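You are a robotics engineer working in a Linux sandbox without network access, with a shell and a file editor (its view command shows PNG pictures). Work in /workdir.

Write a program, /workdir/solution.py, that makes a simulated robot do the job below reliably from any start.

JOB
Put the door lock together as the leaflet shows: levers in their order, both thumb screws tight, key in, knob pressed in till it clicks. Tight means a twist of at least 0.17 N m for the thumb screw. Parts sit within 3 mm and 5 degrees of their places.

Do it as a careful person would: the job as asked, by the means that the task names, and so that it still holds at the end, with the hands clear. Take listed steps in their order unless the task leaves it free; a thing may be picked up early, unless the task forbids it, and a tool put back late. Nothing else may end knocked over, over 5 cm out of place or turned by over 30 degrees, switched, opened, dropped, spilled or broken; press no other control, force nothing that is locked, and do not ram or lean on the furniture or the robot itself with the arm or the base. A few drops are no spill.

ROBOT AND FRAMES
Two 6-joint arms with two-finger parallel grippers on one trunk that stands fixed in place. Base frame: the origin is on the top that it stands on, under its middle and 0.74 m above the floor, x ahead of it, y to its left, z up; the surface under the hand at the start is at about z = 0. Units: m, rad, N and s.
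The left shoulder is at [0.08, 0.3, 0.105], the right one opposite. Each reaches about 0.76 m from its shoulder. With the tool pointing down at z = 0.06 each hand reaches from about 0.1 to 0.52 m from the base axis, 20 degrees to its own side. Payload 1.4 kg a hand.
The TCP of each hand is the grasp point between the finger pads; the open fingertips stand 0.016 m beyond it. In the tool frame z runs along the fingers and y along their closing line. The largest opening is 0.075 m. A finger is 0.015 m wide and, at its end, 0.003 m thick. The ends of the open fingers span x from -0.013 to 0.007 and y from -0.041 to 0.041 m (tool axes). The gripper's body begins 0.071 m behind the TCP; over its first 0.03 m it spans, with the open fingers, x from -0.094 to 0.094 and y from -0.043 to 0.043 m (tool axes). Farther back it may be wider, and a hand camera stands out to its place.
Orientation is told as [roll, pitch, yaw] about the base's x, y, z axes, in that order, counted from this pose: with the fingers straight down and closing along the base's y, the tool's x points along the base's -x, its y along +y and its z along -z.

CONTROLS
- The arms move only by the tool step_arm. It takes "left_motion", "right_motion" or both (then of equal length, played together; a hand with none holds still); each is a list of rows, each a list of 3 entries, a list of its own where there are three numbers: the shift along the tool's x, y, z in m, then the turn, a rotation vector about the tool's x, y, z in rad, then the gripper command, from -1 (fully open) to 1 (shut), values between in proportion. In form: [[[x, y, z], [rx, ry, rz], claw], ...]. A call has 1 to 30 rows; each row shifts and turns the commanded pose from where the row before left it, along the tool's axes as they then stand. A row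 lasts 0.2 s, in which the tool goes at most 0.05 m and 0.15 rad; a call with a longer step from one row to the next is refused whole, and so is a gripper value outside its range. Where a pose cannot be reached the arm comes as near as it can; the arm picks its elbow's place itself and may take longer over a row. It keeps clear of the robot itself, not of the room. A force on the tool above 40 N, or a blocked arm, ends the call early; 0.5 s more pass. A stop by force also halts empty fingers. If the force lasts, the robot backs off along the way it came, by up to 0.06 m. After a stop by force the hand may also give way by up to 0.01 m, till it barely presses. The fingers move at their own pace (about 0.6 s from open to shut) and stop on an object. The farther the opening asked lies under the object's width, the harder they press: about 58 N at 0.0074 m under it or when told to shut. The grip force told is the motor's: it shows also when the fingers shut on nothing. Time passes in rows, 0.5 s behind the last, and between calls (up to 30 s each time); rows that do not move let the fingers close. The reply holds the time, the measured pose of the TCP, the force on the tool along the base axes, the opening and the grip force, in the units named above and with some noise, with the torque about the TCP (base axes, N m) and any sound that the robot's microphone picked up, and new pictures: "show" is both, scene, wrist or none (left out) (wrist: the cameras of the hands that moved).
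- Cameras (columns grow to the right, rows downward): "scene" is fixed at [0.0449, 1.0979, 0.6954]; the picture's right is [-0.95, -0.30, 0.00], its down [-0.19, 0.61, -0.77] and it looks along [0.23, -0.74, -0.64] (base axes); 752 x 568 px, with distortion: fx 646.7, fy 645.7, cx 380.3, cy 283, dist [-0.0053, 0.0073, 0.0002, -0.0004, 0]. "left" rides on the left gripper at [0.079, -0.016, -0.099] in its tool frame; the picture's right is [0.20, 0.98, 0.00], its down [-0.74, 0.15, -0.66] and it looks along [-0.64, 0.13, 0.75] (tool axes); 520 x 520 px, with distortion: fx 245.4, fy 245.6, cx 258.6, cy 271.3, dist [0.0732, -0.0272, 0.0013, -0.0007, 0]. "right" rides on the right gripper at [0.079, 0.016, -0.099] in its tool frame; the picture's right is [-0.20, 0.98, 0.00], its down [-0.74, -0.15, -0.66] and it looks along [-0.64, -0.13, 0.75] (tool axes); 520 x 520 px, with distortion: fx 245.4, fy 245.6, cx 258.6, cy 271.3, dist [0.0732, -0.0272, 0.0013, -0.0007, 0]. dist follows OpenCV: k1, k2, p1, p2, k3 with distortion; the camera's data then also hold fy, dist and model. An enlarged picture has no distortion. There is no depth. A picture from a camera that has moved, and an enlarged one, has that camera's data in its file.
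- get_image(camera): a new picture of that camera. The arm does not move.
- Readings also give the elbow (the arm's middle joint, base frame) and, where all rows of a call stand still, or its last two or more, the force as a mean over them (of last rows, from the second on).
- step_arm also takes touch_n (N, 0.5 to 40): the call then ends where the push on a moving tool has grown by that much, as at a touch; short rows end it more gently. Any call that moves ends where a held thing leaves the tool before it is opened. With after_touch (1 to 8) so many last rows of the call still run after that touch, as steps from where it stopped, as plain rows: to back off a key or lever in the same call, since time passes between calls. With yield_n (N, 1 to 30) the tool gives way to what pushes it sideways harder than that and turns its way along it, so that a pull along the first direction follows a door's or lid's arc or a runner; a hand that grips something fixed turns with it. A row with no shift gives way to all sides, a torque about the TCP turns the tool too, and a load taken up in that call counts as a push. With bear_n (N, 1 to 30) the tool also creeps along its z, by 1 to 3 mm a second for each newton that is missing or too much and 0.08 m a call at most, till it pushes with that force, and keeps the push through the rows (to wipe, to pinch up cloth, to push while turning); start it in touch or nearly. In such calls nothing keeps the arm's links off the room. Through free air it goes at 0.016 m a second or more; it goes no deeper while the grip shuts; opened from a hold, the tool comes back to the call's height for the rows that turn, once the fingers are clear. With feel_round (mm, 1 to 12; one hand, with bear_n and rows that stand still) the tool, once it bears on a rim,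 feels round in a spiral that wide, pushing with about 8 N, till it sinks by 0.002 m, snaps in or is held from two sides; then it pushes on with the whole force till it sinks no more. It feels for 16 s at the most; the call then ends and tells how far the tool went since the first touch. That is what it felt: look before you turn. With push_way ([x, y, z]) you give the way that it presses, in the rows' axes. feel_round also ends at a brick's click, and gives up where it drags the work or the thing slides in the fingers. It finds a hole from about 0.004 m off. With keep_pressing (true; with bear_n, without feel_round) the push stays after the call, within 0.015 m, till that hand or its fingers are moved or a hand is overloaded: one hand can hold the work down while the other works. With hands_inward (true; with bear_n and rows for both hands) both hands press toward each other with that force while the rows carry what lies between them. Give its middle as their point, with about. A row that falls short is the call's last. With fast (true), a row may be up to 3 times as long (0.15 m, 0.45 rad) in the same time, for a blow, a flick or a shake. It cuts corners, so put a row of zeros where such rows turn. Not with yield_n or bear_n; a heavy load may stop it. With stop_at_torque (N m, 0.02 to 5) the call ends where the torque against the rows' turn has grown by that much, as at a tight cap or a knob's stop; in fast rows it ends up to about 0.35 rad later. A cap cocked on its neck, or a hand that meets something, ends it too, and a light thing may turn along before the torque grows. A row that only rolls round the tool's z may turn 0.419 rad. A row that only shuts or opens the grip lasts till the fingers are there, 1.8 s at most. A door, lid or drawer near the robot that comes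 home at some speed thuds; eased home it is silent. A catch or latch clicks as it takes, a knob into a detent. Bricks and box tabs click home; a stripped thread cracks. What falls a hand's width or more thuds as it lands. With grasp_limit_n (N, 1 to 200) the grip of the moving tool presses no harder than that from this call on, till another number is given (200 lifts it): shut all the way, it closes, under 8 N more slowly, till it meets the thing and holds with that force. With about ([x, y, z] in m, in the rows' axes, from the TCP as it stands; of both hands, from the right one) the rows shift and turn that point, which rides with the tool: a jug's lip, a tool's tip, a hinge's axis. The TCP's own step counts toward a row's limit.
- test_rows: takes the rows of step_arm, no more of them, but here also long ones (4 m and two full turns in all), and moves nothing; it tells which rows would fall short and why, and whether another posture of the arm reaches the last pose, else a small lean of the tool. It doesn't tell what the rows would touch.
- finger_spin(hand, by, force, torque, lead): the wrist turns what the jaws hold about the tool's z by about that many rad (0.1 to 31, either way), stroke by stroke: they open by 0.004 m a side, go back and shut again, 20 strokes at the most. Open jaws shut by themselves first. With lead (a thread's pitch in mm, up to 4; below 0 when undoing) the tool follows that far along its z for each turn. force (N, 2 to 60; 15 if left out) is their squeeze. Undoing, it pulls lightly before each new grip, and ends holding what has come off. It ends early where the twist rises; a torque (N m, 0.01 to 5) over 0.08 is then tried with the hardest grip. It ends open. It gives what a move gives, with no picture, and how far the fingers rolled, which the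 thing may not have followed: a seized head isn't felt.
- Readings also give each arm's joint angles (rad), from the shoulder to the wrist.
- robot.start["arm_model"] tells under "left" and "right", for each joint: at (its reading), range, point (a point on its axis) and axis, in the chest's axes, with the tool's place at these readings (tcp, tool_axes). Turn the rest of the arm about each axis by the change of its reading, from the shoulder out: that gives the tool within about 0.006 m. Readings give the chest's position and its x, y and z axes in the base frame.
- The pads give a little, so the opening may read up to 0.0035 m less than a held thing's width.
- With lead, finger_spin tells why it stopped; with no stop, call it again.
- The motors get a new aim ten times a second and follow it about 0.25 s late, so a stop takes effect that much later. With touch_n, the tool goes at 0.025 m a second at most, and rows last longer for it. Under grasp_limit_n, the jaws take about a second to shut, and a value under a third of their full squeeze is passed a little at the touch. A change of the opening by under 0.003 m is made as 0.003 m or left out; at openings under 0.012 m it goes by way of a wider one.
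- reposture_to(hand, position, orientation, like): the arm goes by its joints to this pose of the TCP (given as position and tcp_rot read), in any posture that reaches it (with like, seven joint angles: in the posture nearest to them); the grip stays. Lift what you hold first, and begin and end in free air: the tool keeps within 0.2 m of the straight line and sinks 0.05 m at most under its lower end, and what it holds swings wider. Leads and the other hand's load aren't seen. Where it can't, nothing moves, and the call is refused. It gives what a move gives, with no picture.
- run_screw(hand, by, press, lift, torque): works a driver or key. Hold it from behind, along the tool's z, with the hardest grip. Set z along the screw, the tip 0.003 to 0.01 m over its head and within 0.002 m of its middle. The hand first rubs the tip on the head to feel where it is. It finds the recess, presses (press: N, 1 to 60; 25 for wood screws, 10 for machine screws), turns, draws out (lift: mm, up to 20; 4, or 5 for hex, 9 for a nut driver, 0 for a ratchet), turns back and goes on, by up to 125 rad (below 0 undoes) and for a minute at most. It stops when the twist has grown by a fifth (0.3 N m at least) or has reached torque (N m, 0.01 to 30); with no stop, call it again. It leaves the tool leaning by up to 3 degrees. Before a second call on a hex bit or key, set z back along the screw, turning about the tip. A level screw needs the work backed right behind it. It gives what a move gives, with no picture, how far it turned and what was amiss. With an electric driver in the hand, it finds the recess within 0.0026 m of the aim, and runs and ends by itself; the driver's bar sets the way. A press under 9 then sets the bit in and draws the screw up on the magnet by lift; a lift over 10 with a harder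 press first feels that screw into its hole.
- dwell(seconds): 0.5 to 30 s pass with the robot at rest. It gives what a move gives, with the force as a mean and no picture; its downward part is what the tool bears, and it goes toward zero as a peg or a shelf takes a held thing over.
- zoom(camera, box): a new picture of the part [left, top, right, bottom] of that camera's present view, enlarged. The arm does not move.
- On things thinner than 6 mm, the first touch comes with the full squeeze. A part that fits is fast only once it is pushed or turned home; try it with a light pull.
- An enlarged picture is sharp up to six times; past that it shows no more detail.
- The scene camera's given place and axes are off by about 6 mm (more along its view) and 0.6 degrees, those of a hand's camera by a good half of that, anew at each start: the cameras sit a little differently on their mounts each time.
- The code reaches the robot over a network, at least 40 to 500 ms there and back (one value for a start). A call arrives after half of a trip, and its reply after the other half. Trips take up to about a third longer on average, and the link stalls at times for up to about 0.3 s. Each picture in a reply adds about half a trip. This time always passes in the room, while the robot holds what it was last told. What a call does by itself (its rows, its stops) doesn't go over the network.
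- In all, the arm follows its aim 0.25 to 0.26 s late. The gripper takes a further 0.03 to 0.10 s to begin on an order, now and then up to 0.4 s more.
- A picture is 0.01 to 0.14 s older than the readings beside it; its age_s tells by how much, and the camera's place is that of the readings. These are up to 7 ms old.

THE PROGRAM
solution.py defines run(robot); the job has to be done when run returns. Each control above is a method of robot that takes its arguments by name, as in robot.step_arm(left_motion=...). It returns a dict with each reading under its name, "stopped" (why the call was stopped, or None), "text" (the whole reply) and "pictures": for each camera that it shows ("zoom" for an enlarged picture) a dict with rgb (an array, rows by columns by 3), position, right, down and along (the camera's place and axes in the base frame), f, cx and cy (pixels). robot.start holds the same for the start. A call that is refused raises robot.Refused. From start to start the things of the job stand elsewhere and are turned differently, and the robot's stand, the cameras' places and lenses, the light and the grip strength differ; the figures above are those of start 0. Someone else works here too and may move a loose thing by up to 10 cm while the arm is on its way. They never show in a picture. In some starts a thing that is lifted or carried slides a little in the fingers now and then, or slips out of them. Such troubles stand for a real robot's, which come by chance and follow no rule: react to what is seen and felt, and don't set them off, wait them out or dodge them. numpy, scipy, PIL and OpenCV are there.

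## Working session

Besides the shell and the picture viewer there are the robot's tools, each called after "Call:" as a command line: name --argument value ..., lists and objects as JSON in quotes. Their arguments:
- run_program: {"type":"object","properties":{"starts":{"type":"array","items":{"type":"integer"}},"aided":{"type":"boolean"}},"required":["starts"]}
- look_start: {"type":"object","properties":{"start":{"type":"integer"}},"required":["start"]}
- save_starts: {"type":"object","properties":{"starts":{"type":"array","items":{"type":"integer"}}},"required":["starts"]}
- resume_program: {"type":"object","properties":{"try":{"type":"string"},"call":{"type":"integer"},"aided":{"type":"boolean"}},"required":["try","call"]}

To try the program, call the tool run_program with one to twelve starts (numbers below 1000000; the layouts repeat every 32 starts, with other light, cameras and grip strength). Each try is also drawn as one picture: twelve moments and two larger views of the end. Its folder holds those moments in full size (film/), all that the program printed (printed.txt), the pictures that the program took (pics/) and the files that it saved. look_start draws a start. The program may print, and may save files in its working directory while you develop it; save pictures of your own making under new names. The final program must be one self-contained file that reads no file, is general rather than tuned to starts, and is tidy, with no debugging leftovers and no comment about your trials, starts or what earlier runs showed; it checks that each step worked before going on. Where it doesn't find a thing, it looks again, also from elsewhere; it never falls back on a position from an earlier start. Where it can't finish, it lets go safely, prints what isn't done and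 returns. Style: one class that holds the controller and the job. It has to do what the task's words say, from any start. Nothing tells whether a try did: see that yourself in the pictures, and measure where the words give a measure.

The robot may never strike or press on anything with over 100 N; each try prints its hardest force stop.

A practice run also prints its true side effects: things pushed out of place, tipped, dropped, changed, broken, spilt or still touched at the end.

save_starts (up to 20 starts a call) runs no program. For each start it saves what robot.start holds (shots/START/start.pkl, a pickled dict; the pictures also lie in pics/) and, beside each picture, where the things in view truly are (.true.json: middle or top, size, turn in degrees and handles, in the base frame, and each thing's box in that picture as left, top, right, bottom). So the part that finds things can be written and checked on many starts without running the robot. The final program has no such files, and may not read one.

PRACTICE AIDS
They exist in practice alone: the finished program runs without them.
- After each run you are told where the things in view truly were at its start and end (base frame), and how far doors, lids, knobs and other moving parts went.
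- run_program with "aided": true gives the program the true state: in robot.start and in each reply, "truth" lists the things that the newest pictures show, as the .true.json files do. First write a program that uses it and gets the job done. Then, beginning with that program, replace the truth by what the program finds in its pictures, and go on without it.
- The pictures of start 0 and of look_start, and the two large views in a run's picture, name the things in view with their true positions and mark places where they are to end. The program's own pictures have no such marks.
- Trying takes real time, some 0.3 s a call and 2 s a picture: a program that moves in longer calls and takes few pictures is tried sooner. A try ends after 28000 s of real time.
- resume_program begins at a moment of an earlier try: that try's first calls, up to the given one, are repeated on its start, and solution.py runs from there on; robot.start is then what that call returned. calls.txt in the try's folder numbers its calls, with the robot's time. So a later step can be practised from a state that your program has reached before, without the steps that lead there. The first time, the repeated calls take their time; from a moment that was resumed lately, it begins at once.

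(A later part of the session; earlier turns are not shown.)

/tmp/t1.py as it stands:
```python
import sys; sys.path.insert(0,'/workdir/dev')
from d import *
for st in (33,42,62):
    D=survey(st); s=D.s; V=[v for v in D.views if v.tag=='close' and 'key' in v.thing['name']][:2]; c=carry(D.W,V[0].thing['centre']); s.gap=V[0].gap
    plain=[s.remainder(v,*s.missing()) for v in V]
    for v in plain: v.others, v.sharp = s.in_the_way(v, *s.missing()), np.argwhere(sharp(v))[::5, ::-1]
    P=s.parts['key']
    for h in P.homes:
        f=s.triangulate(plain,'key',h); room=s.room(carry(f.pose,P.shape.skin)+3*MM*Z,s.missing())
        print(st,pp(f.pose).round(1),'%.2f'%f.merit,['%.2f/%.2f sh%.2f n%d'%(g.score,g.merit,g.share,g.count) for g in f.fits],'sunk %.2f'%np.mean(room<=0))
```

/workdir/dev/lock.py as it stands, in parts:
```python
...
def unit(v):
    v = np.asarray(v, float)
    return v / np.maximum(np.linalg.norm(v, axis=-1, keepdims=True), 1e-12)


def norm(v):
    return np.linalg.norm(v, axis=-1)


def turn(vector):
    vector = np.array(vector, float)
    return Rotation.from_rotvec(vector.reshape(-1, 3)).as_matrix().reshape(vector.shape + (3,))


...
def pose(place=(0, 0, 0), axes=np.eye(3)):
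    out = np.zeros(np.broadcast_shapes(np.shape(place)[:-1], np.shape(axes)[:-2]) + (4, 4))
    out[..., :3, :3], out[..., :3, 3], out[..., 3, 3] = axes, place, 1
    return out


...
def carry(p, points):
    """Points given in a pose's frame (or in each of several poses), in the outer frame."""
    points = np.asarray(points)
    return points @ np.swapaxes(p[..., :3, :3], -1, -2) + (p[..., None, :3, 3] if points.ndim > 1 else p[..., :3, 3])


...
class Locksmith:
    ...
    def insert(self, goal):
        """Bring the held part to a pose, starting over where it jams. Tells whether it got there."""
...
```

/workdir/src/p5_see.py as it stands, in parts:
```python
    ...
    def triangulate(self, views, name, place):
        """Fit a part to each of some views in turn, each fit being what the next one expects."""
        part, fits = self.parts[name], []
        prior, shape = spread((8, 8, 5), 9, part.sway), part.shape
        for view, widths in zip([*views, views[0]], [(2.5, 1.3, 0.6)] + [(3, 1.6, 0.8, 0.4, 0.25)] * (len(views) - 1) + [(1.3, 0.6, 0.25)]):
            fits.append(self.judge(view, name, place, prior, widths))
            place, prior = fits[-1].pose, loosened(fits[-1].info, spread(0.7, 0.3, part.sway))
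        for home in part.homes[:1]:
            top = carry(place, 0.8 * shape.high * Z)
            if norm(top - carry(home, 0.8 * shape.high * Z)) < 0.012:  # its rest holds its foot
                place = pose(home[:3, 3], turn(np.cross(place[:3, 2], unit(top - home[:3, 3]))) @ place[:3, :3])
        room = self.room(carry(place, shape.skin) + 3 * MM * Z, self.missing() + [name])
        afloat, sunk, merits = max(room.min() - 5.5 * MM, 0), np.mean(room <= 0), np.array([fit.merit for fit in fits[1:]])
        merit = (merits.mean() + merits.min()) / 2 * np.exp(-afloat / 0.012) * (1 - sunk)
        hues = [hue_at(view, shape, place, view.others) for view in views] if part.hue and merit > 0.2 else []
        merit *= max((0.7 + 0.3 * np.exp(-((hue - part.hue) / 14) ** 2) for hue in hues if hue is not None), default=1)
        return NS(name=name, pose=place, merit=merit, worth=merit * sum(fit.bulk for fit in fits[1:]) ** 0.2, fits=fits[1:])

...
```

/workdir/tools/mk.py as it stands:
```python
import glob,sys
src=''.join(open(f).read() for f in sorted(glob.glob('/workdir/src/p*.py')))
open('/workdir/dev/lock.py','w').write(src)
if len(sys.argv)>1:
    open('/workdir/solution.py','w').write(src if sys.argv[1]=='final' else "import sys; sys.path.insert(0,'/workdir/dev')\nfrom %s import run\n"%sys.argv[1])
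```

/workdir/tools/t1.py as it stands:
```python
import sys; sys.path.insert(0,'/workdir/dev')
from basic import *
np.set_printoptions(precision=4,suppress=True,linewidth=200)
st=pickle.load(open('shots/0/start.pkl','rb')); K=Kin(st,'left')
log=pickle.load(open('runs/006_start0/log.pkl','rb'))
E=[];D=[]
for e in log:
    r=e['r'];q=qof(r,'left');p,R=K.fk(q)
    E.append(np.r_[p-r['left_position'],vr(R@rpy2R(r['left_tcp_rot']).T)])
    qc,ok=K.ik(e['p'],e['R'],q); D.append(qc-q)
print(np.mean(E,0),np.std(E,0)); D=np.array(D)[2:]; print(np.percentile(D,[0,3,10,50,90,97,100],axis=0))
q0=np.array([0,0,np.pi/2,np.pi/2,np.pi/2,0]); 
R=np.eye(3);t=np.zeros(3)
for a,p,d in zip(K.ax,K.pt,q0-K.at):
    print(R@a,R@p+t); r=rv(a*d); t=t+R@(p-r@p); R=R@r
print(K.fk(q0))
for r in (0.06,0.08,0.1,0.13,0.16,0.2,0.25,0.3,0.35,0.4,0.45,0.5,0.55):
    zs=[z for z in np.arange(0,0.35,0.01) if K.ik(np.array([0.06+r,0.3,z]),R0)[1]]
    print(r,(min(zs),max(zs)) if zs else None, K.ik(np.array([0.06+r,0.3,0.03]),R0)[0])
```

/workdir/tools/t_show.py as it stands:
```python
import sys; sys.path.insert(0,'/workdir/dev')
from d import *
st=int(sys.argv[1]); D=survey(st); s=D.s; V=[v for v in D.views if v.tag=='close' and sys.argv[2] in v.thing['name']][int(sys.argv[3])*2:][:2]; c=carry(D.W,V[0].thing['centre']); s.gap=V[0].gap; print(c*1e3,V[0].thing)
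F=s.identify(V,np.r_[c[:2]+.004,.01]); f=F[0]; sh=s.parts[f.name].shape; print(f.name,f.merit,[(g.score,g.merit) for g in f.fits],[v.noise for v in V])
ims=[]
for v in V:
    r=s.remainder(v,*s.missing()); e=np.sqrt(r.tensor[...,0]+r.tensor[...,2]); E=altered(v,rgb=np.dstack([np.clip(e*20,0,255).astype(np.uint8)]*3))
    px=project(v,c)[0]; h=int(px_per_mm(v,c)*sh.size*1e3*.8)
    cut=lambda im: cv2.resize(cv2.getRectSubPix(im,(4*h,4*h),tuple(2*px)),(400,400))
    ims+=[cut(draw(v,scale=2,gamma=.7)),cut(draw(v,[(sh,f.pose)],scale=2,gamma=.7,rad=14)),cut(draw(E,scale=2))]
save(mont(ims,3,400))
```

```bash
cd /workdir && python - <<'EOF'
import sys; sys.path.insert(0,'tools'); from sub import sub
sub('src/p5_see.py',
"""        for home in part.homes[:1]:
            top = carry(place, 0.8 * shape.high * Z)
            if norm(top - carry(home, 0.8 * shape.high * Z)) < 0.012:  # its rest holds its foot
                place = pose(home[:3, 3], turn(np.cross(place[:3, 2], unit(top - home[:3, 3]))) @ place[:3, :3])
""","""        top = carry(place, 0.8 * shape.high * Z)
        at_home = any(norm(top - carry(home, 0.8 * shape.high * Z)) < 0.008 for home in part.homes)
        if at_home:  # its rest holds its foot, and hides much of it
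            foot = part.homes[0][:3, 3]
            place = pose(foot, turn(np.cross(place[:3, 2], unit(top - foot))) @ place[:3, :3])
""",
"""np.exp(-afloat / 0.012) * (1 - sunk)
""","""np.exp(-afloat / 0.012) * (1 - sunk) * (1 + 0.35 * at_home)
""")
EOF
python tools/mk.py exp && python /tmp/t1.py | head -5; cat dev/cfg.json
```

```text
33 [  56.  -125.     0.    -0.2   -3.7   -0.3] 0.51 ['0.44/0.33 sh0.80 n114', '0.72/0.50 sh0.70 n127'] sunk 0.00
33 [  56.  -125.     0.    -0.2   -3.7   -0.3] 0.50 ['0.43/0.33 sh0.79 n117', '0.72/0.50 sh0.70 n127'] sunk 0.00
33 [  56.  -125.     0.    -0.2   -3.7   -0.3] 0.50 ['0.44/0.33 sh0.81 n117', '0.71/0.50 sh0.71 n129'] sunk 0.00
33 [  56.  -125.     0.    -0.2   -3.7   -0.4] 0.48 ['0.40/0.30 sh0.80 n115', '0.72/0.50 sh0.69 n126'] sunk 0.00
42 [  56.  -125.     0.     0.6   -3.9   -0.1] 0.36 ['0.63/0.47 sh0.75 n134', '0.28/0.20 sh0.69 n139'] sunk 0.00
{}
```

Call:
run_program --starts '[10,13]'

```text
start 10: the program ran to its end; ended at 3032 s after 1613 calls; force stops 0; side effects: lock key is still touched; picture: runs/033_start10/film.png
truly, at the start (base frame, m): latch bolt middle [0.455, 0.365, 0.022], turned 82.0 degrees; spindle follower middle [0.41, 0.667, 0.014], turned -51.0 degrees; coil spring middle [0.534, 0.271, 0.006], turned 20.0 degrees; dead bolt middle [0.202, 0.451, 0.022], turned 18.0 degrees; brass lock lever middle [0.31, 0.064, 0.023], turned -90.0 degrees; copper lock lever middle [0.2, 0.064, 0.023], turned -90.0 degrees; blued lock lever middle [0.255, 0.064, 0.023], turned -90.0 degrees; lock cover middle [0.425, 0.035, 0.03], turned -90.0 degrees; door key middle [0.205, 0.198, 0.05], turned -90.0 degrees; thumb screw middle [0.205, 0.534, 0.025], turned 92.0 degrees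; thumb screw middle [0.522, 0.145, 0.011], turned 98.0 degrees; door knob middle [0.311, 0.616, 0.027], turned 43.0 degrees; lock case middle [0.33, 0.25, 0.026], turned -90.0 degrees; lock parts board middle [0.33, 0.25, 0.026], turned -90.0 degrees; striped cloth middle [0.626, -0.116, 0.026], its own corners [[0.558, -0.107, 0.001], [0.621, -0.235, 0.001], [0.604, -0.209, 0.057], [0.653, 0.046, 0.001]], 18% lying open; door lock leaflet middle [0.6, 0.55, 0.133], turned -90.0 degrees
truly, at the end (base frame, m): latch bolt middle [0.342, 0.226, 0.032], turned -91.0 degrees; coil spring middle [0.343, 0.309, 0.03], turned 91.0 degrees; dead bolt middle [0.295, 0.225, 0.034], turned -90.0 degrees; lock cover middle [0.317, 0.25, 0.05], turned -90.0 degrees; door key middle [0.266, 0.512, 0.031], turned -75.0 degrees; thumb screw middle [0.319, 0.198, 0.047], turned -86.0 degrees; thumb screw middle [0.315, 0.308, 0.051], turned 18.0 degrees; door knob middle [0.311, 0.616, 0.027], turned 43.0 degrees; lock case middle [0.316, 0.251, 0.031], turned -90.0 degrees; lock parts board middle [0.33, 0.25, 0.026], turned -90.0 degrees; striped cloth middle [0.626, -0.116, 0.026], its own corners [[0.558, -0.107, 0.001], [0.621, -0.235, 0.001], [0.604, -0.209, 0.057], [0.653, 0.046, 0.001]], 18% lying open; door lock leaflet middle [0.6, 0.55, 0.133], turned -90.0 degrees
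Stopped: the key was not found. Not done: put in the key, put in the knob, press the knob in.
10 1613 7253

start 13: the program ran to its end; ended at 1911 s after 927 calls; force stops 0; side effects: none; picture: runs/033_start13/film.png
truly, at the start (base frame, m): latch bolt middle [0.435, 0.495, 0.022], turned -90.0 degrees; spindle follower middle [0.133, 0.323, 0.01], turned -54.0 degrees; coil spring middle [0.39, 0.389, 0.018], turned 142.0 degrees; dead bolt middle [0.32, 0.672, 0.017], turned 18.0 degrees; brass lock lever middle [0.31, 0.064, 0.023], turned -90.0 degrees; copper lock lever middle [0.2, 0.064, 0.023], turned -90.0 degrees; blued lock lever middle [0.255, 0.064, 0.023], turned -90.0 degrees; lock cover middle [0.425, 0.035, 0.03], turned -90.0 degrees; door key middle [0.205, 0.198, 0.05], turned -90.0 degrees; thumb screw middle [0.45, 0.226, 0.025], turned -139.0 degrees; thumb screw middle [0.247, 0.394, 0.025], turned -177.0 degrees; door knob middle [0.323, 0.569, 0.027], turned -51.0 degrees; lock case middle [0.33, 0.25, 0.026], turned -90.0 degrees; lock parts board middle [0.33, 0.25, 0.026], turned -90.0 degrees; striped cloth middle [0.626, -0.116, 0.026], its own corners [[0.558, -0.107, 0.001], [0.621, -0.235, 0.001], [0.604, -0.209, 0.057], [0.653, 0.046, 0.001]], 18% lying open; door lock leaflet middle [0.612, 0.578, 0.133], turned -90.0 degrees
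truly, at the end (base frame, m): latch bolt middle [0.356, 0.225, 0.029], turned -90.0 degrees; spindle follower middle [0.355, 0.274, 0.03], turned -87.0 degrees; coil spring middle [0.355, 0.308, 0.025], turned -90.0 degrees; dead bolt middle [0.308, 0.224, 0.029], turned -90.0 degrees; lock cover middle [0.33, 0.25, 0.045], turned -90.0 degrees; door key middle [0.205, 0.197, 0.05], turned -90.0 degrees; thumb screw middle [0.332, 0.198, 0.048], turned 44.0 degrees; thumb screw middle [0.328, 0.308, 0.043], turned 145.0 degrees; door knob middle [0.323, 0.569, 0.027], turned -51.0 degrees; lock case middle [0.33, 0.25, 0.026], turned -90.0 degrees; lock parts board middle [0.33, 0.25, 0.026], turned -90.0 degrees; striped cloth middle [0.626, -0.116, 0.026], its own corners [[0.558, -0.107, 0.001], [0.621, -0.235, 0.001], [0.604, -0.209, 0.057], [0.653, 0.046, 0.001]], 18% lying open; door lock leaflet middle [0.612, 0.578, 0.133], turned -90.0 degrees
Stopped: the first screw would not get tight. Not done: tighten the first screw, tighten the second screw, put in the key, put in the knob, press the knob in.
10 927 2837
```

```bash
cd /workdir && grep -E "PLAN|TAKE|SITS|INSERT|FIND|FOUND|checkpoint|TRAVEL|TIGHT|PRESS|STOP|heard|LEAFLET" runs/033_start13/log.txt | cut -c1-210
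```

```text
== checkpoint lock call 12 t 32 real 27 {'step': 18, 'zoom': 5}
LEAFLET [-117.6  186.4   -9.4  -28.9    0.1   -0.1] True
FIND all
FOUND; missing []
== checkpoint found call 162 t 440 real 493 {'step': 233, 'zoom': 74, 'test': 5}
PLAN latch bolt 0 final at [-225.7  104.7   20.3] tip [22.  0.  3.] w 7.6+14 lean 1/0 goal [25. 26.  7.  0.  0.  0.] 0s
TAKE -> True gap 7.5
INSERT -> True
SITS latch bolt True []
== checkpoint latch bolt call 213 t 520 real 584 {'step': 308, 'zoom': 87, 'test': 5}
PLAN follower 0 STAGE at [ -76.7 -190.8   13. ] tip [-4.  -2.9 10.9] w 25.9+14 lean 17/23 goal [-320. -100.   11.   91.  -12.  -35.] 7s
TAKE -> True gap 24.9
PLAN follower 0 STAGE at [-334.2 -112.2   22.2] tip [-4.  -2.1  7.9] w 25.9+14 lean 44/45 goal [-328. -113.    1.    0.    0.  -60.] 5s
TAKE -> True gap 24.9
PLAN follower 0 final at [-329.3 -113.2   29.4] tip [ 0.  0. 12.] w 17.9+14 lean 0/0 goal [-20.  26.   4.   0.   0.   0.] 1s
TAKE -> True gap 16.1
INSERT -> True
SITS follower True []
== checkpoint follower call 323 t 710 real 810 {'step': 491, 'zoom': 109, 'test': 9}
PLAN spring 0 final at [-142.8   54.    19.2] tip [ 1.8  0.  18.5] w 11.0+14 lean 1/0 goal [-71.  26.  18.   0.  90.   0.] 3s
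TAKE -> True gap 9.5
INSERT -> True
SITS spring True []
== checkpoint spring call 368 t 786 real 899 {'step': 563, 'zoom': 120, 'test': 9}
PLAN dead bolt 0 final at [-435.8   32.3   15.3] tip [43.7  0.5  8.5] w 37.2+14 lean 9/9 goal [ 27. -22.   7.   0.   0.   0.] 0s
TAKE -> True gap 37.6
INSERT -> True
SITS dead bolt True []
== checkpoint dead bolt call 423 t 873 real 1016 {'step': 662, 'zoom': 133, 'test': 9}
PLAN brass lever 0 final at [168.1 -20.2  24. ] tip [-18.    0.   -1.5] w 22.0+14 lean 1/0 goal [-14. -22.  11.   0.   0.   0.] 1s
TAKE -> True gap 21.1
INSERT -> True
SITS brass lever True []
== checkpoint brass lever call 469 t 940 real 1105 {'step': 736, 'zoom': 145, 'test': 9}
PLAN copper lever 0 final at [ 168.1 -130.5   24.3] tip [-18.    0.   -1.5] w 22.0+14 lean 0/0 goal [-14. -22.  15.   0.   0.   0.] 1s
TAKE -> True gap 20.9
INSERT -> True
SITS copper lever True []
== checkpoint copper lever call 512 t 1002 real 1201 {'step': 813, 'zoom': 159, 'test': 9}
PLAN blue lever 0 final at [167.8 -75.1  24.3] tip [-18.    0.   -1.5] w 22.0+14 lean 0/0 goal [-14. -22.  20.   0.   0.   0.] 1s
TAKE -> True gap 20.9
INSERT -> True
SITS blue lever True []
== checkpoint blue lever call 564 t 1081 real 1318 {'step': 911, 'zoom': 173, 'test': 9}
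PLAN cover 0 final at [192.9 120.7  32.7] tip [-19.5  26.4   5. ] w 29.6+14 lean 9/9 goal [ 0.  0. 27.  0.  0.  0.] 0s
TAKE -> True gap 29.3
INSERT -> True
SITS cover True []
== checkpoint cover call 617 t 1166 real 1443 {'step': 1014, 'zoom': 187, 'test': 9}
PLAN first screw 0 final at [-144.   -83.4   30.2] tip [ 0.  0. 14.] w 22.7+14 lean 0/0 goal [-58.  -2.  19.   0.   0.   0.] 1s
TAKE -> False gap 37.4
FIND ['first screw']
FOUND; missing []
== checkpoint refound call 628 t 1187 real 1469 {'step': 1029, 'zoom': 192, 'test': 9}
PLAN first screw 1 STAGE at [-66.6 -87.8  16.5] tip [ 2.8  0.  20.8] w 22.7+10 lean 44/45 goal [-351. -121.   13.  -47.   81.   47.] 20s
TAKE -> True gap 20.9
PLAN first screw 1 final at [-338.9  -98.8   22. ] tip [ 2.8  0.  15.2] w 22.7+14 lean 45/45 goal [-58.  -2.  19.   0.   0.  30.] 1s
TAKE -> True gap 20.9
INSERT -> True
SITS first screw True []
== checkpoint first screw call 735 t 1358 real 1745 {'step': 1233, 'zoom': 232, 'test': 19}
PLAN second screw 0 final at [ 23.6 119.9  30.6] tip [ 0.  0. 14.] w 22.7+14 lean 0/0 goal [52.  2. 19.  0.  0.  0.] 1s
TAKE -> True gap 21.1
INSERT -> True
SITS second screw True []
== checkpoint second screw call 777 t 1428 real 1859 {'step': 1330, 'zoom': 243, 'test': 19}
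TIGHTEN first screw False
SITS first screw True []
TIGHTEN first screw False
SITS first screw True []
TIGHTEN first screw False
SITS first screw True []
```

```bash
cd /workdir && grep -E "PLAN|TAKE|SITS|INSERT|FIND|FOUND|checkpoint|TRAVEL|TIGHT|PRESS|STOP|heard|LEAFLET" runs/033_start10/log.txt | cut -c1-190
```

```text
== checkpoint lock call 12 t 33 real 27 {'step': 18, 'zoom': 5}
LEAFLET [-89.8 174.6  -9.7 -28.8   0.1   0.1] True
FIND all
FOUND; missing []
== checkpoint found call 142 t 394 real 476 {'step': 207, 'zoom': 74, 'test': 0}
PLAN latch bolt 0 final at [-137.8  128.5   19.5] tip [22.  0.  3.] w 7.6+14 lean 0/0 goal [25. 26.  7.  0.  0.  0.] 0s
TAKE -> True gap 7.6
INSERT -> True
SITS latch bolt True []
== checkpoint latch bolt call 197 t 488 real 584 {'step': 295, 'zoom': 90, 'test': 0}
PLAN follower 0 final at [-410.8   82.1   17.6] tip [-0.7  0.8 16.7] w 17.9+14 lean 17/18 goal [-20.  26.   4.   0.   0.   0.] 1s
TAKE -> False gap 31.6
FIND ['follower']
FOUND; missing []
== checkpoint refound call 228 t 556 real 672 {'step': 335, 'zoom': 107, 'test': 0}
PLAN follower 1 final at [-418.4   81.1   19.6] tip [-1.1  0.2 16.7] w 17.9+14 lean 3/18 goal [-20.  26.   4.   0.   0.   0.] 1s
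TAKE -> True gap 16.2
INSERT -> True
SITS follower True []
== checkpoint follower call 272 t 648 real 773 {'step': 421, 'zoom': 118, 'test': 0}
PLAN spring 0 final at [-16.4 192.3   5.4] tip [-1.6  0.  17.7] w 11.0+14 lean 27/27 goal [-71.  26.  18. 127.   0. 127.] 4s
TAKE -> True gap 9.7
INSERT -> True
SITS spring True []
== checkpoint spring call 323 t 743 real 883 {'step': 507, 'zoom': 134, 'test': 0}
PLAN dead bolt 0 final at [-212.3  -85.5   23.1] tip [43.7  0.5  8.5] w 37.2+14 lean 8/9 goal [ 27. -22.   7.   0.   0.   0.] 1s
TAKE -> True gap 37.5
INSERT -> True
SITS dead bolt True []
== checkpoint dead bolt call 379 t 836 real 994 {'step': 596, 'zoom': 151, 'test': 0}
PLAN brass lever 0 final at [167.9 -19.8  23.3] tip [-18.    0.   -1.5] w 22.0+14 lean 0/0 goal [-14. -22.  11.   0.   0.   0.] 1s
TAKE -> True gap 21.1
INSERT -> True
SITS brass lever True []
== checkpoint brass lever call 432 t 919 real 1122 {'step': 703, 'zoom': 167, 'test': 0}
PLAN copper lever 0 final at [ 168.4 -130.1   23.5] tip [-18.    0.   -1.5] w 22.0+14 lean 1/0 goal [-14. -22.  15.   0.   0.   0.] 1s
TAKE -> True gap 21.1
INSERT -> True
SITS copper lever True []
== checkpoint copper lever call 495 t 1016 real 1281 {'step': 833, 'zoom': 190, 'test': 0}
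PLAN blue lever 0 final at [168.1 -75.2  23.6] tip [-18.    0.   -1.5] w 22.0+14 lean 0/0 goal [-14. -22.  20.   0.   0.   0.] 0s
TAKE -> True gap 20.8
INSERT -> True
SITS blue lever True []
== checkpoint blue lever call 536 t 1084 real 1362 {'step': 896, 'zoom': 203, 'test': 0}
PLAN cover 0 final at [193.5 120.6  33.1] tip [-19.5  26.4   5. ] w 29.6+14 lean 9/9 goal [ 0.  0. 27.  0.  0.  0.] 0s
TAKE -> True gap 29.4
INSERT -> True
SITS cover True []
== checkpoint cover call 602 t 1193 real 1533 {'step': 1037, 'zoom': 226, 'test': 0}
PLAN first screw 0 STAGE at [101.1 194.5  12.2] tip [ 4.   0.  18.6] w 22.7+14 lean 10/47 goal [-110.   85.    3.  -79.    0.  162.] 2s
TAKE -> True gap 21.3
PLAN first screw 0 final at [-129.7   85.8   26.9] tip [-1.8 -0.  14.4] w 22.7+14 lean 25/27 goal [-58.  -2.  19.   0.   0. -75.] 1s
TAKE -> True gap 21.3
INSERT -> True
SITS first screw True []
== checkpoint first screw call 700 t 1374 real 1822 {'step': 1283, 'zoom': 259, 'test': 0}
PLAN second screw 0 final at [-285.1 -125.4   30.8] tip [ 0.  0. 14.] w 22.7+14 lean 1/0 goal [52.  2. 19.  0.  0.  0.] 1s
TAKE -> True gap 21.3
INSERT -> True
SITS second screw True []
== checkpoint second screw call 744 t 1450 real 1944 {'step': 1385, 'zoom': 273, 'test': 0}
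TIGHTEN first screw True
== checkpoint tight first screw call 822 t 1732 real 2487 {'step': 1925, 'zoom': 275, 'test': 0}
TIGHTEN second screw True
== checkpoint tight second screw call 899 t 2011 real 3028 {'step': 2464, 'zoom': 276, 'test': 0}
PLAN key 0 final at [  51.2 -124.8   69.8] tip [ 0.  0. 54.] w 4.8+14 lean 4/0 goal [ -6. -41.   4.   0.   0.   0.] 0s
TAKE -> True gap 4.3
INSERT -> True
SITS key False []
PLAN key 1 final at [ -8.4 -44.3  73.8] tip [ 0.  0. 54.] w 4.8+14 lean 5/0 goal [ -6. -41.   4.   0.   0.   0.] 0s
TAKE -> True gap 4.3
INSERT -> False
PLAN key NONE [-249.2  -43.5   35.9   91.4  -24.     6.4]
== checkpoint noplan key call 1524 t 2951 real 6855 {'step': 5859, 'zoom': 657, 'test': 3}
FIND ['key']
TRAVEL failed
TRAVEL failed
TRAVEL failed
TRAVEL failed
TRAVEL failed
TRAVEL failed
TRAVEL failed
TRAVEL failed
TRAVEL failed
TRAVEL failed
TRAVEL failed
TRAVEL failed
TRAVEL failed
TRAVEL failed
TRAVEL failed
TRAVEL failed
TRAVEL failed
TRAVEL failed
TRAVEL failed
TRAVEL failed
TRAVEL failed
TRAVEL failed
TRAVEL failed
TRAVEL failed
TRAVEL failed
TRAVEL failed
TRAVEL failed
TRAVEL failed
TRAVEL failed
TRAVEL failed
TRAVEL failed
TRAVEL failed
TRAVEL failed
FOUND; missing ['key']
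== checkpoint refound call 1611 t 3030 real 7243 {'step': 6073, 'zoom': 657, 'test': 51}
TRAVEL failed
```

```bash
cd /workdir && awk '/checkpoint second screw/{f=1} f' runs/033_start13/log.txt | cut -c1-170 | grep -v "^  shake" | head -150
```

```text
== checkpoint second screw call 777 t 1428 real 1859 {'step': 1330, 'zoom': 243, 'test': 19}
   [778] step 30  z95.1 F[ 4.6 -0.8  1.6] T-0.07 gap34.1 g0  
   [779] step 3  z94.1 F[5.3 0.7 1.7] T-0.06 gap34.1 g0  
  anchor 780 True [-0.1  0.1 -0.8]
   [781] step 6  z78.9 F[ 0.7 -0.6  3.3] T-0.04 gap34.1 g0  
   [782] step 9  z76.8 F[0.5 0.5 0.4] T-0.02 gap34.1 g0  
   [783] step 9  z78.2 F[2.8 0.9 0.6] T-0.01 gap34.1 g0  
   [785] step 4  z70.1 F[-0.3  0.6  2.8] T0.00 gap34.1 g0  
   [786] step 9  z68.6 F[ 1.2  0.8 -0.9] T-0.05 gap34.1 g0  
   [787] step 3  z64.5 F[ 0.  -0.6  2.3] T0.01 gap34.1 g0  
   [788] step 28  z64.4 F[ 4.8 -0.4  1.9] T0.05 gap34.1 g0  
   [789] step 3 {'grasp_limit_n': 200} z64.3 F[4.7 0.  2.1] T0.07 gap34.1 g0  
   [790] step 27  z62.3 F[4.8 0.7 1.4] T-0.05 gap34.1 g0  
   [791] step 9  z63.0 F[-1.  -1.  -1.4] T-0.02 gap34.1 g0  
   [792] step 3 {'grasp_limit_n': 15} z63.0 F[-0.6  0.3  0.2] T0.00 gap21.8 g14  
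   [793] step 28  z62.8 F[ 3.7 -0.4  0.3] T0.07 gap21.8 g14  
   [794] step 3 {'grasp_limit_n': 200} z62.5 F[ 0.   0.7 -0.7] T-0.04 gap33.7 g0  
   [795] step 27  z63.9 F[4.7 0.6 0.6] T-0.09 gap33.7 g0  
   [796] step 9  z63.5 F[-0.8  0.  -0.2] T-0.01 gap33.7 g0  
   [797] step 3 {'grasp_limit_n': 15} z63.5 F[-4.  -1.2 -0.3] T-0.02 gap22.0 g15  
   [798] step 28  z63.7 F[ 4.1 -0.3  1.5] T0.08 gap22.0 g14  
   [799] step 3 {'grasp_limit_n': 200} z63.6 F[0.5 0.4 0.2] T-0.04 gap34.1 g0  
   [800] step 27  z64.0 F[5.1 0.7 1.1] T-0.06 gap34.1 g0  
   [801] step 9  z62.5 F[-1.6 -0.3 -0.2] T0.00 gap34.1 g0  
   [802] step 3 {'grasp_limit_n': np.int64(40)} z62.8 F[-0.8 -1.4 -0.6] T0.02 gap21.6 g34  
   [803] step 28  z62.6 F[ 3.3  1.  -0.2] T0.08 gap21.6 g35  
   [804] step 3 {'grasp_limit_n': 200} z62.3 F[ 0.2 -0.5  0. ] T0.05 gap33.7 g0  
   [805] step 26  z64.6 F[4.9 0.2 1.2] T-0.01 gap33.7 g0  
   [806] step 9  z63.6 F[0.8 1.2 1. ] T-0.01 gap33.7 g0  
   [807] step 3 {'grasp_limit_n': np.int64(40)} z63.6 F[2.7 0.2 0. ] T0.03 gap21.3 g34  
   [808] step 28  z63.5 F[ 4.4 -0.5  0.5] T0.05 gap21.3 g34  
   [809] step 3 {'grasp_limit_n': 200} z63.3 F[-0.1  0.  -0.4] T-0.01 gap34.3 g0  
   [810] step 27  z63.8 F[4.  0.8 0.7] T-0.04 gap34.3 g0  
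   [811] step 9  z63.4 F[-1.   0.2 -0.8] T-0.04 gap34.3 g0  
   [812] step 3 {'grasp_limit_n': np.int64(40)} z63.6 F[-2.6 -0.2 -0.1] T-0.01 gap21.6 g35  
   [813] step 28  z63.3 F[ 4.4 -0.5 -0.6] T0.04 gap21.6 g35  
   [814] step 3 {'grasp_limit_n': 200} z63.2 F[ 0.1 -0.3 -0.2] T-0.05 gap33.7 g0  
   [815] step 27  z63.7 F[5.7 0.4 0.4] T-0.05 gap33.7 g0  
   [816] step 9  z63.7 F[ 1.7 -1.5 -0.1] T0.00 gap33.7 g0  
   [817] step 3 {'grasp_limit_n': np.int64(40)} z63.7 F[ 1.9  1.1 -0.7] T0.00 gap21.8 g35  
   [818] step 28  z63.4 F[4.  0.5 0.1] T0.08 gap21.8 g35  
   [819] step 3 {'grasp_limit_n': 200} z63.4 F[ 0.3 -0.4 -0.3] T-0.04 gap33.7 g0  
   [820] step 27  z64.0 F[ 5.9 -0.3  0.9] T-0.03 gap33.7 g0  
   [821] step 9  z64.0 F[ 0.7 -0.5 -0.5] T0.02 gap33.7 g0  
   [822] step 3 {'grasp_limit_n': np.int64(40)} z64.1 F[-1.7 -1.7 -0.3] T0.00 gap21.3 g34  
   [823] step 28  z63.9 F[5.7 0.4 0.4] T0.13 gap21.3 g34  
   [824] step 3 {'grasp_limit_n': 200} z63.8 F[0.  0.1 0.3] T-0.02 gap34.3 g0  
   [825] step 27  z63.8 F[5.9 0.9 1.3] T-0.04 gap34.3 g0  
   [826] step 9  z64.2 F[-1.5 -0.3 -1.7] T0.00 gap34.3 g0  
   [827] step 3 {'grasp_limit_n': np.int64(40)} z64.4 F[-1.2  0.1 -0.2] T-0.05 gap21.6 g35  
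   [828] step 28  z64.3 F[4.4 1.1 1.2] T0.06 gap21.3 g35  
   [829] step 3 {'grasp_limit_n': 200} z64.1 F[-0.2  0.2 -0.4] T-0.02 gap34.3 g0  
   [830] step 27  z63.2 F[5.3 0.8 0.5] T-0.06 gap34.3 g0  
   [831] step 9  z64.0 F[1.5 0.7 0. ] T0.04 gap34.3 g0  
   [832] step 3 {'grasp_limit_n': np.int64(40)} z64.1 F[ 0.2 -0.1 -0.5] T0.03 gap21.8 g35  
   [833] step 28  z63.7 F[ 4.   1.  -0.2] T0.07 gap21.8 g34  
   [834] step 3 {'grasp_limit_n': 200} z63.6 F[-0.3  0.2  0. ] T-0.02 gap33.7 g0  
   [835] step 26  z64.0 F[ 4.6 -0.2 -0.2] T-0.06 gap33.7 g0  
   [836] step 9  z63.4 F[-3.3 -0.5 -2. ] T-0.04 gap33.7 g0  
   [837] step 3 {'grasp_limit_n': np.int64(40)} z63.4 F[-1.   1.   0.5] T0.02 gap21.6 g35  
   [838] step 28  z63.4 F[ 3.8  0.  -0.3] T0.04 gap21.6 g35  
   [839] step 3 {'grasp_limit_n': 200} z63.1 F[-1.   1.2  0.8] T0.01 gap33.7 g0  
   [840] step 27  z65.0 F[4.5 0.1 0.9] T-0.06 gap33.7 g0  
   [841] step 9  z63.1 F[-1.6 -0.4 -1.3] T0.01 gap33.7 g0  
   [842] step 3 {'grasp_limit_n': np.int64(40)} z63.0 F[-2.1  0.6  0.2] T0.00 gap21.1 g35  
   [843] step 28  z63.2 F[ 3.  -0.9 -0.5] T0.10 gap21.1 g35  
   [844] step 3 {'grasp_limit_n': 200} z63.0 F[-0.9  0.5  0.4] T-0.04 gap34.1 g0  
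   [845] step 27  z65.7 F[4.9 0.7 1. ] T-0.04 gap34.1 g0  
   [846] step 9  z65.3 F[ 0.  -0.1 -0.8] T0.02 gap34.1 g0  
   [847] step 3 {'grasp_limit_n': np.int64(40)} z65.1 F[-2.2  0.4 -0.5] T-0.03 gap21.6 g35  
   [848] step 28  z64.4 F[3.9 0.8 0.6] T0.19 gap21.6 g34  
   [849] step 3 {'grasp_limit_n': 200} z64.5 F[4.5 0.1 0.5] T0.08 gap34.3 g0  
   [850] step 27  z64.6 F[4.6 1.2 1.8] T-0.06 gap34.3 g0  
   [851] step 9  z62.5 F[-2.6 -0.7 -2.8] T-0.03 gap34.3 g0  
   [852] step 3 {'grasp_limit_n': np.int64(40)} z62.6 F[-0.6 -0.6  0.1] T0.00 gap21.8 g35  
   [853] step 28  z63.6 F[4.7 1.6 1. ] T0.18 gap21.6 g33  
   [854] step 3 {'grasp_limit_n': 200} z63.3 F[-0.5  0.7  0.7] T-0.07 gap33.4 g0  
   [855] step 26  z64.3 F[ 5.9 -0.5  0.9] T-0.05 gap33.4 g0  
   [856] step 9  z63.3 F[-0.1 -0.3 -1.9] T0.01 gap33.4 g0  
   [857] step 3 {'grasp_limit_n': np.int64(40)} z63.3 F[ 0.2  0.7 -0.1] T-0.04 gap21.8 g35  
   [858] step 28  z64.0 F[5.2 0.  0.2] T0.25 gap21.8 g34  
   [859] step 3 {'grasp_limit_n': 200} z63.7 F[0.2 0.9 1.1] T0.03 gap33.7 g0  
   [860] step 26  z64.7 F[4.6 0.  0.7] T-0.06 gap33.7 g0  
   [861] step 9  z64.9 F[ 0.   0.5 -0.9] T0.02 gap33.7 g0  
   [862] step 3 {'grasp_limit_n': np.int64(40)} z64.7 F[-1.8  0.2 -0.4] T0.02 gap21.8 g35  
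   [863] step 28  z64.3 F[5.  0.4 0.2] T0.25 gap21.8 g35  
   [864] step 3 {'grasp_limit_n': 200} z64.1 F[ 0.3 -0.6  0.8] T-0.02 gap33.7 g0  left hand out of reach, approached as far as the arm can: row 1 (row 1: the arm can't ta
   [865] step 7  z93.5 F[ 0.5  1.  -2.6] T-0.07 gap33.7 g0  
TIGHTEN first screw False
  locate 866 1 [-0.9 -0.   0.2] [ 0.4 -0.1 -0. ]
SITS first screw True []
   [867] repo 0 {'hand': 'left', 'position': [0.33079526272265236, 0.30992074585483403, 0.10445130542853767], 'like': [0.12433186828054445, -0.007744740617410938, 0.0, 1.
   [868] step 30  z107.3 F[-1.6 -0.9  0.2] T-0.05 gap33.7 g0  
   [869] step 2  z107.6 F[-2.1 -0.7  0.9] T-0.02 gap33.7 g0  
  anchor 870 True [0.4 0.  0.2]
   [871] step 9  z80.8 F[-0.1 -1.4  3.3] T0.08 gap33.7 g0  
   [872] step 9  z77.2 F[-1.5 -1.1 -1.4] T0.01 gap33.7 g0  
   [874] step 4  z67.3 F[-0.3  0.1  3. ] T0.01 gap33.7 g0  
   [875] step 9  z68.5 F[-0.5  0.1  0. ] T-0.01 gap33.7 g0  
   [876] step 3  z63.5 F[0.5 0.1 1.3] T-0.03 gap33.7 g0  
   [877] step 28  z64.4 F[ 4.2 -0.2  0.6] T0.05 gap33.7 g0  
   [878] step 3 {'grasp_limit_n': 200} z64.2 F[4.5 0.6 0.6] T0.07 gap33.7 g0  
   [879] step 27  z63.0 F[4.1 0.6 0.3] T-0.02 gap33.7 g0  
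   [880] step 9  z63.3 F[-0.9  0.2 -0.8] T0.00 gap33.7 g0  
   [881] step 3 {'grasp_limit_n': 15} z63.2 F[-3.6 -1.7 -0.3] T0.04 gap22.0 g14  
   [882] step 28  z63.1 F[6.4 0.1 1.4] T0.20 gap22.0 g16  
   [883] step 3 {'grasp_limit_n': 200} z62.9 F[-0.3  0.8 -1.2] T-0.06 gap33.9 g0  
   [884] step 26  z63.9 F[ 5.4 -0.2  0.7] T-0.02 gap33.9 g0  
   [885] step 9  z62.9 F[1.8 0.6 0.1] T0.01 gap33.9 g0  
   [886] step 3 {'grasp_limit_n': 15} z62.7 F[2.7 0.3 0.3] T0.02 gap22.0 g14  
   [887] step 28  z63.6 F[ 5.4  0.2 -0.3] T0.20 gap22.0 g14  
   [888] step 3 {'grasp_limit_n': 200} z63.4 F[-1.   1.2 -0.3] T-0.07 gap34.1 g0  
   [889] step 26  z63.6 F[4.1 0.4 1.8] T-0.06 gap34.1 g0  
   [890] step 9  z62.5 F[ 0.3 -0.5  0. ] T0.05 gap34.1 g0  
   [891] step 3 {'grasp_limit_n': np.int64(40)} z62.5 F[-0.6 -0.3  0.2] T0.00 gap21.6 g35  
   [892] step 28  z63.3 F[5.1 0.3 0.2] T0.29 gap21.8 g36  
   [893] step 3 {'grasp_limit_n': 200} z63.3 F[-1.4  0.   0.6] T-0.05 gap33.7 g0  left hand out of reach, approached as far as the arm can: row 1 (row 1: the arm can't ta
   [894] step 7  z92.4 F[ 0.1  0.5 -2.9] T-0.06 gap33.7 g0  
TIGHTEN first screw False
  locate 895 1 [-0.6  0.1 -0.4] [0.4 0.1 0. ]
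SITS first screw True []
   [896] repo 0 {'hand': 'left', 'position': [0.32645015636570984, 0.3083022216059365, 0.09531611086377956], 'like': [0.12414919714523481, -0.020898118134039658, 0.0, 1.9
   [897] step 30  z96.3 F[-4.7 -2.4 -2.5] T-0.05 gap33.7 g0  
   [898] step 3  z96.7 F[-3.9 -1.9 -1.4] T-0.08 gap33.7 g0  
  anchor 899 True [-0.  -0.  -0.1]
   [900] step 6  z79.5 F[-0.8 -0.6  2.9] T0.09 gap33.7 g0  
   [901] step 9  z77.9 F[ 0.4  1.  -0.6] T-0.05 gap33.7 g0  
   [903] step 4  z70.3 F[-0.7  0.2  2.4] T0.03 gap33.7 g0  
   [904] step 9  z70.7 F[-0.8  0.  -1.5] T-0.03 gap33.7 g0  
   [905] step 9  z69.9 F[-1.9 -0.5 -0.7] T-0.03 gap33.7 g0  
   [906] step 4  z65.1 F[ 0.4 -0.9  3.6] T0.02 gap33.7 g0  
   [907] step 28  z64.2 F[ 4.7 -0.8  0.8] T0.06 gap33.7 g0  
   [908] step 3 {'grasp_limit_n': 200} z64.5 F[ 5.1 -0.7  0.9] T0.06 gap33.7 g0  
   [909] step 27  z64.5 F[4.2 0.8 0.8] T-0.05 gap33.7 g0  
   [910] step 9  z64.2 F[-0.4 -0.1  0. ] T0.01 gap33.7 g0  
   [911] step 3 {'grasp_limit_n': 15} z64.1 F[-3.3 -1.2  0.8] T0.01 gap21.8 g15  
   [912] step 28  z64.3 F[ 3.7 -0.1  0.8] T0.19 gap22.0 g17  
   [913] step 3 {'grasp_limit_n': 200} z64.0 F[0.8 0.5 0. ] T0.00 gap34.1 g0  
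   [914] step 26  z64.1 F[5.  0.3 0.4] T-0.06 gap34.1 g0  
   [915] step 9  z62.4 F[-1.9 -0.8 -1.4] T0.03 gap34.1 g0  
   [916] step 3 {'grasp_limit_n': 15} z62.5 F[-1.7 -0.6  0.4] T0.00 gap22.0 g14  
   [917] step 28  z63.8 F[4.4 0.  0.3] T0.20 gap22.0 g15  
   [918] step 3 {'grasp_limit_n': 200} z63.7 F[ 0.4  0.5 -0.6] T-0.02 gap34.1 g0  
   [919] step 26  z64.3 F[4.8 0.2 0.3] T-0.07 gap34.1 g0  
   [920] step 9  z65.1 F[ 3.5 -0.6  0.5] T0.03 gap34.1 g0  
   [921] step 3 {'grasp_limit_n': np.int64(40)} z65.0 F[ 1.  -0.3  0.8] T0.00 gap21.3 g35  
   [922] step 28  z64.2 F[ 4.5 -0.6  0. ] T0.38 gap21.8 g36  
   [923] step 3 {'grasp_limit_n': 200} z64.2 F[ 0.8 -0.3 -0.6] T0.01 gap33.7 g0  left hand out of reach, approached as far as the arm can: row 1 (row 1: the arm can't tak
   [924] step 7  z94.1 F[-0.3  1.6 -2.8] T-0.02 gap33.7 g0  
TIGHTEN first screw False
```

```bash
cd /workdir && grep "out of reach" runs/033_start13/log.txt | cut -c60-460; grep -c "out of reach" runs/033_start10/log.txt;  awk '/checkpoint second screw/{f=1} /checkpoint tight second/{f=0} f' runs/033_start10/log.txt | grep -E "step 28|TIGHT" | awk '{print $(NF-2),$NF}' | tr '\n' ';'; echo; awk '/checkpoint second screw/{f=1} /checkpoint tight second/{f=0} f' runs/032_start4/log.txt | grep -E "step 28|TIGHT" | awk '{print $(NF-2),$NF}' | tr '\n' ';'
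```

```text
.8] T-0.02 gap33.7 g0  left hand out of reach, approached as far as the arm can: row 1 (row 1: the arm can't take that pose from this posture; short by 0.0 m and 0.052 rad)
.6] T-0.05 gap33.7 g0  left hand out of reach, approached as far as the arm can: row 1 (row 1: the arm can't take that pose from this posture; short by 0.0 m and 0.052 rad)
.6] T0.01 gap33.7 g0  left hand out of reach, approached as far as the arm can: row 1 (row 1: the arm can't take that pose from this posture; short by 0.0 m and 0.052 rad)
41
T0.02 g0;T0.07 g11;T0.05 g12;T0.10 g38;T0.07 g40;T0.04 g38;T0.05 g37;T0.10 g37;T0.06 g38;T0.05 g38;T0.08 g39;T0.06 g39;T0.54 g40;T0.51 g38;first True;T0.08 g0;T0.09 g12;T0.12 g13;T0.07 g38;T0.06 g38;T0.01 g39;T0.07 g38;T0.05 g38;T0.09 g38;T0.07 g39;T0.06 g38;T0.08 g37;T0.31 g40;T0.34 g39;second True;
T0.07 g0;T0.09 g13;T0.08 g16;T0.08 g37;T0.10 g33;T0.07 g36;T0.11 g32;T0.08 g33;T0.09 g36;T0.10 g36;T0.05 g33;T0.09 g32;T0.32 g37;T0.34 g32;first True;T0.05 g0;T0.07 g15;T0.12 g13;T0.08 g33;T0.08 g36;T0.08 g36;T0.07 g32;T0.09 g36;T0.07 g36;T0.07 g33;T0.04 g37;T0.11 g36;T0.20 g33;T0.20 g31;T0.40 g55;T0.46 g55;second True;
```

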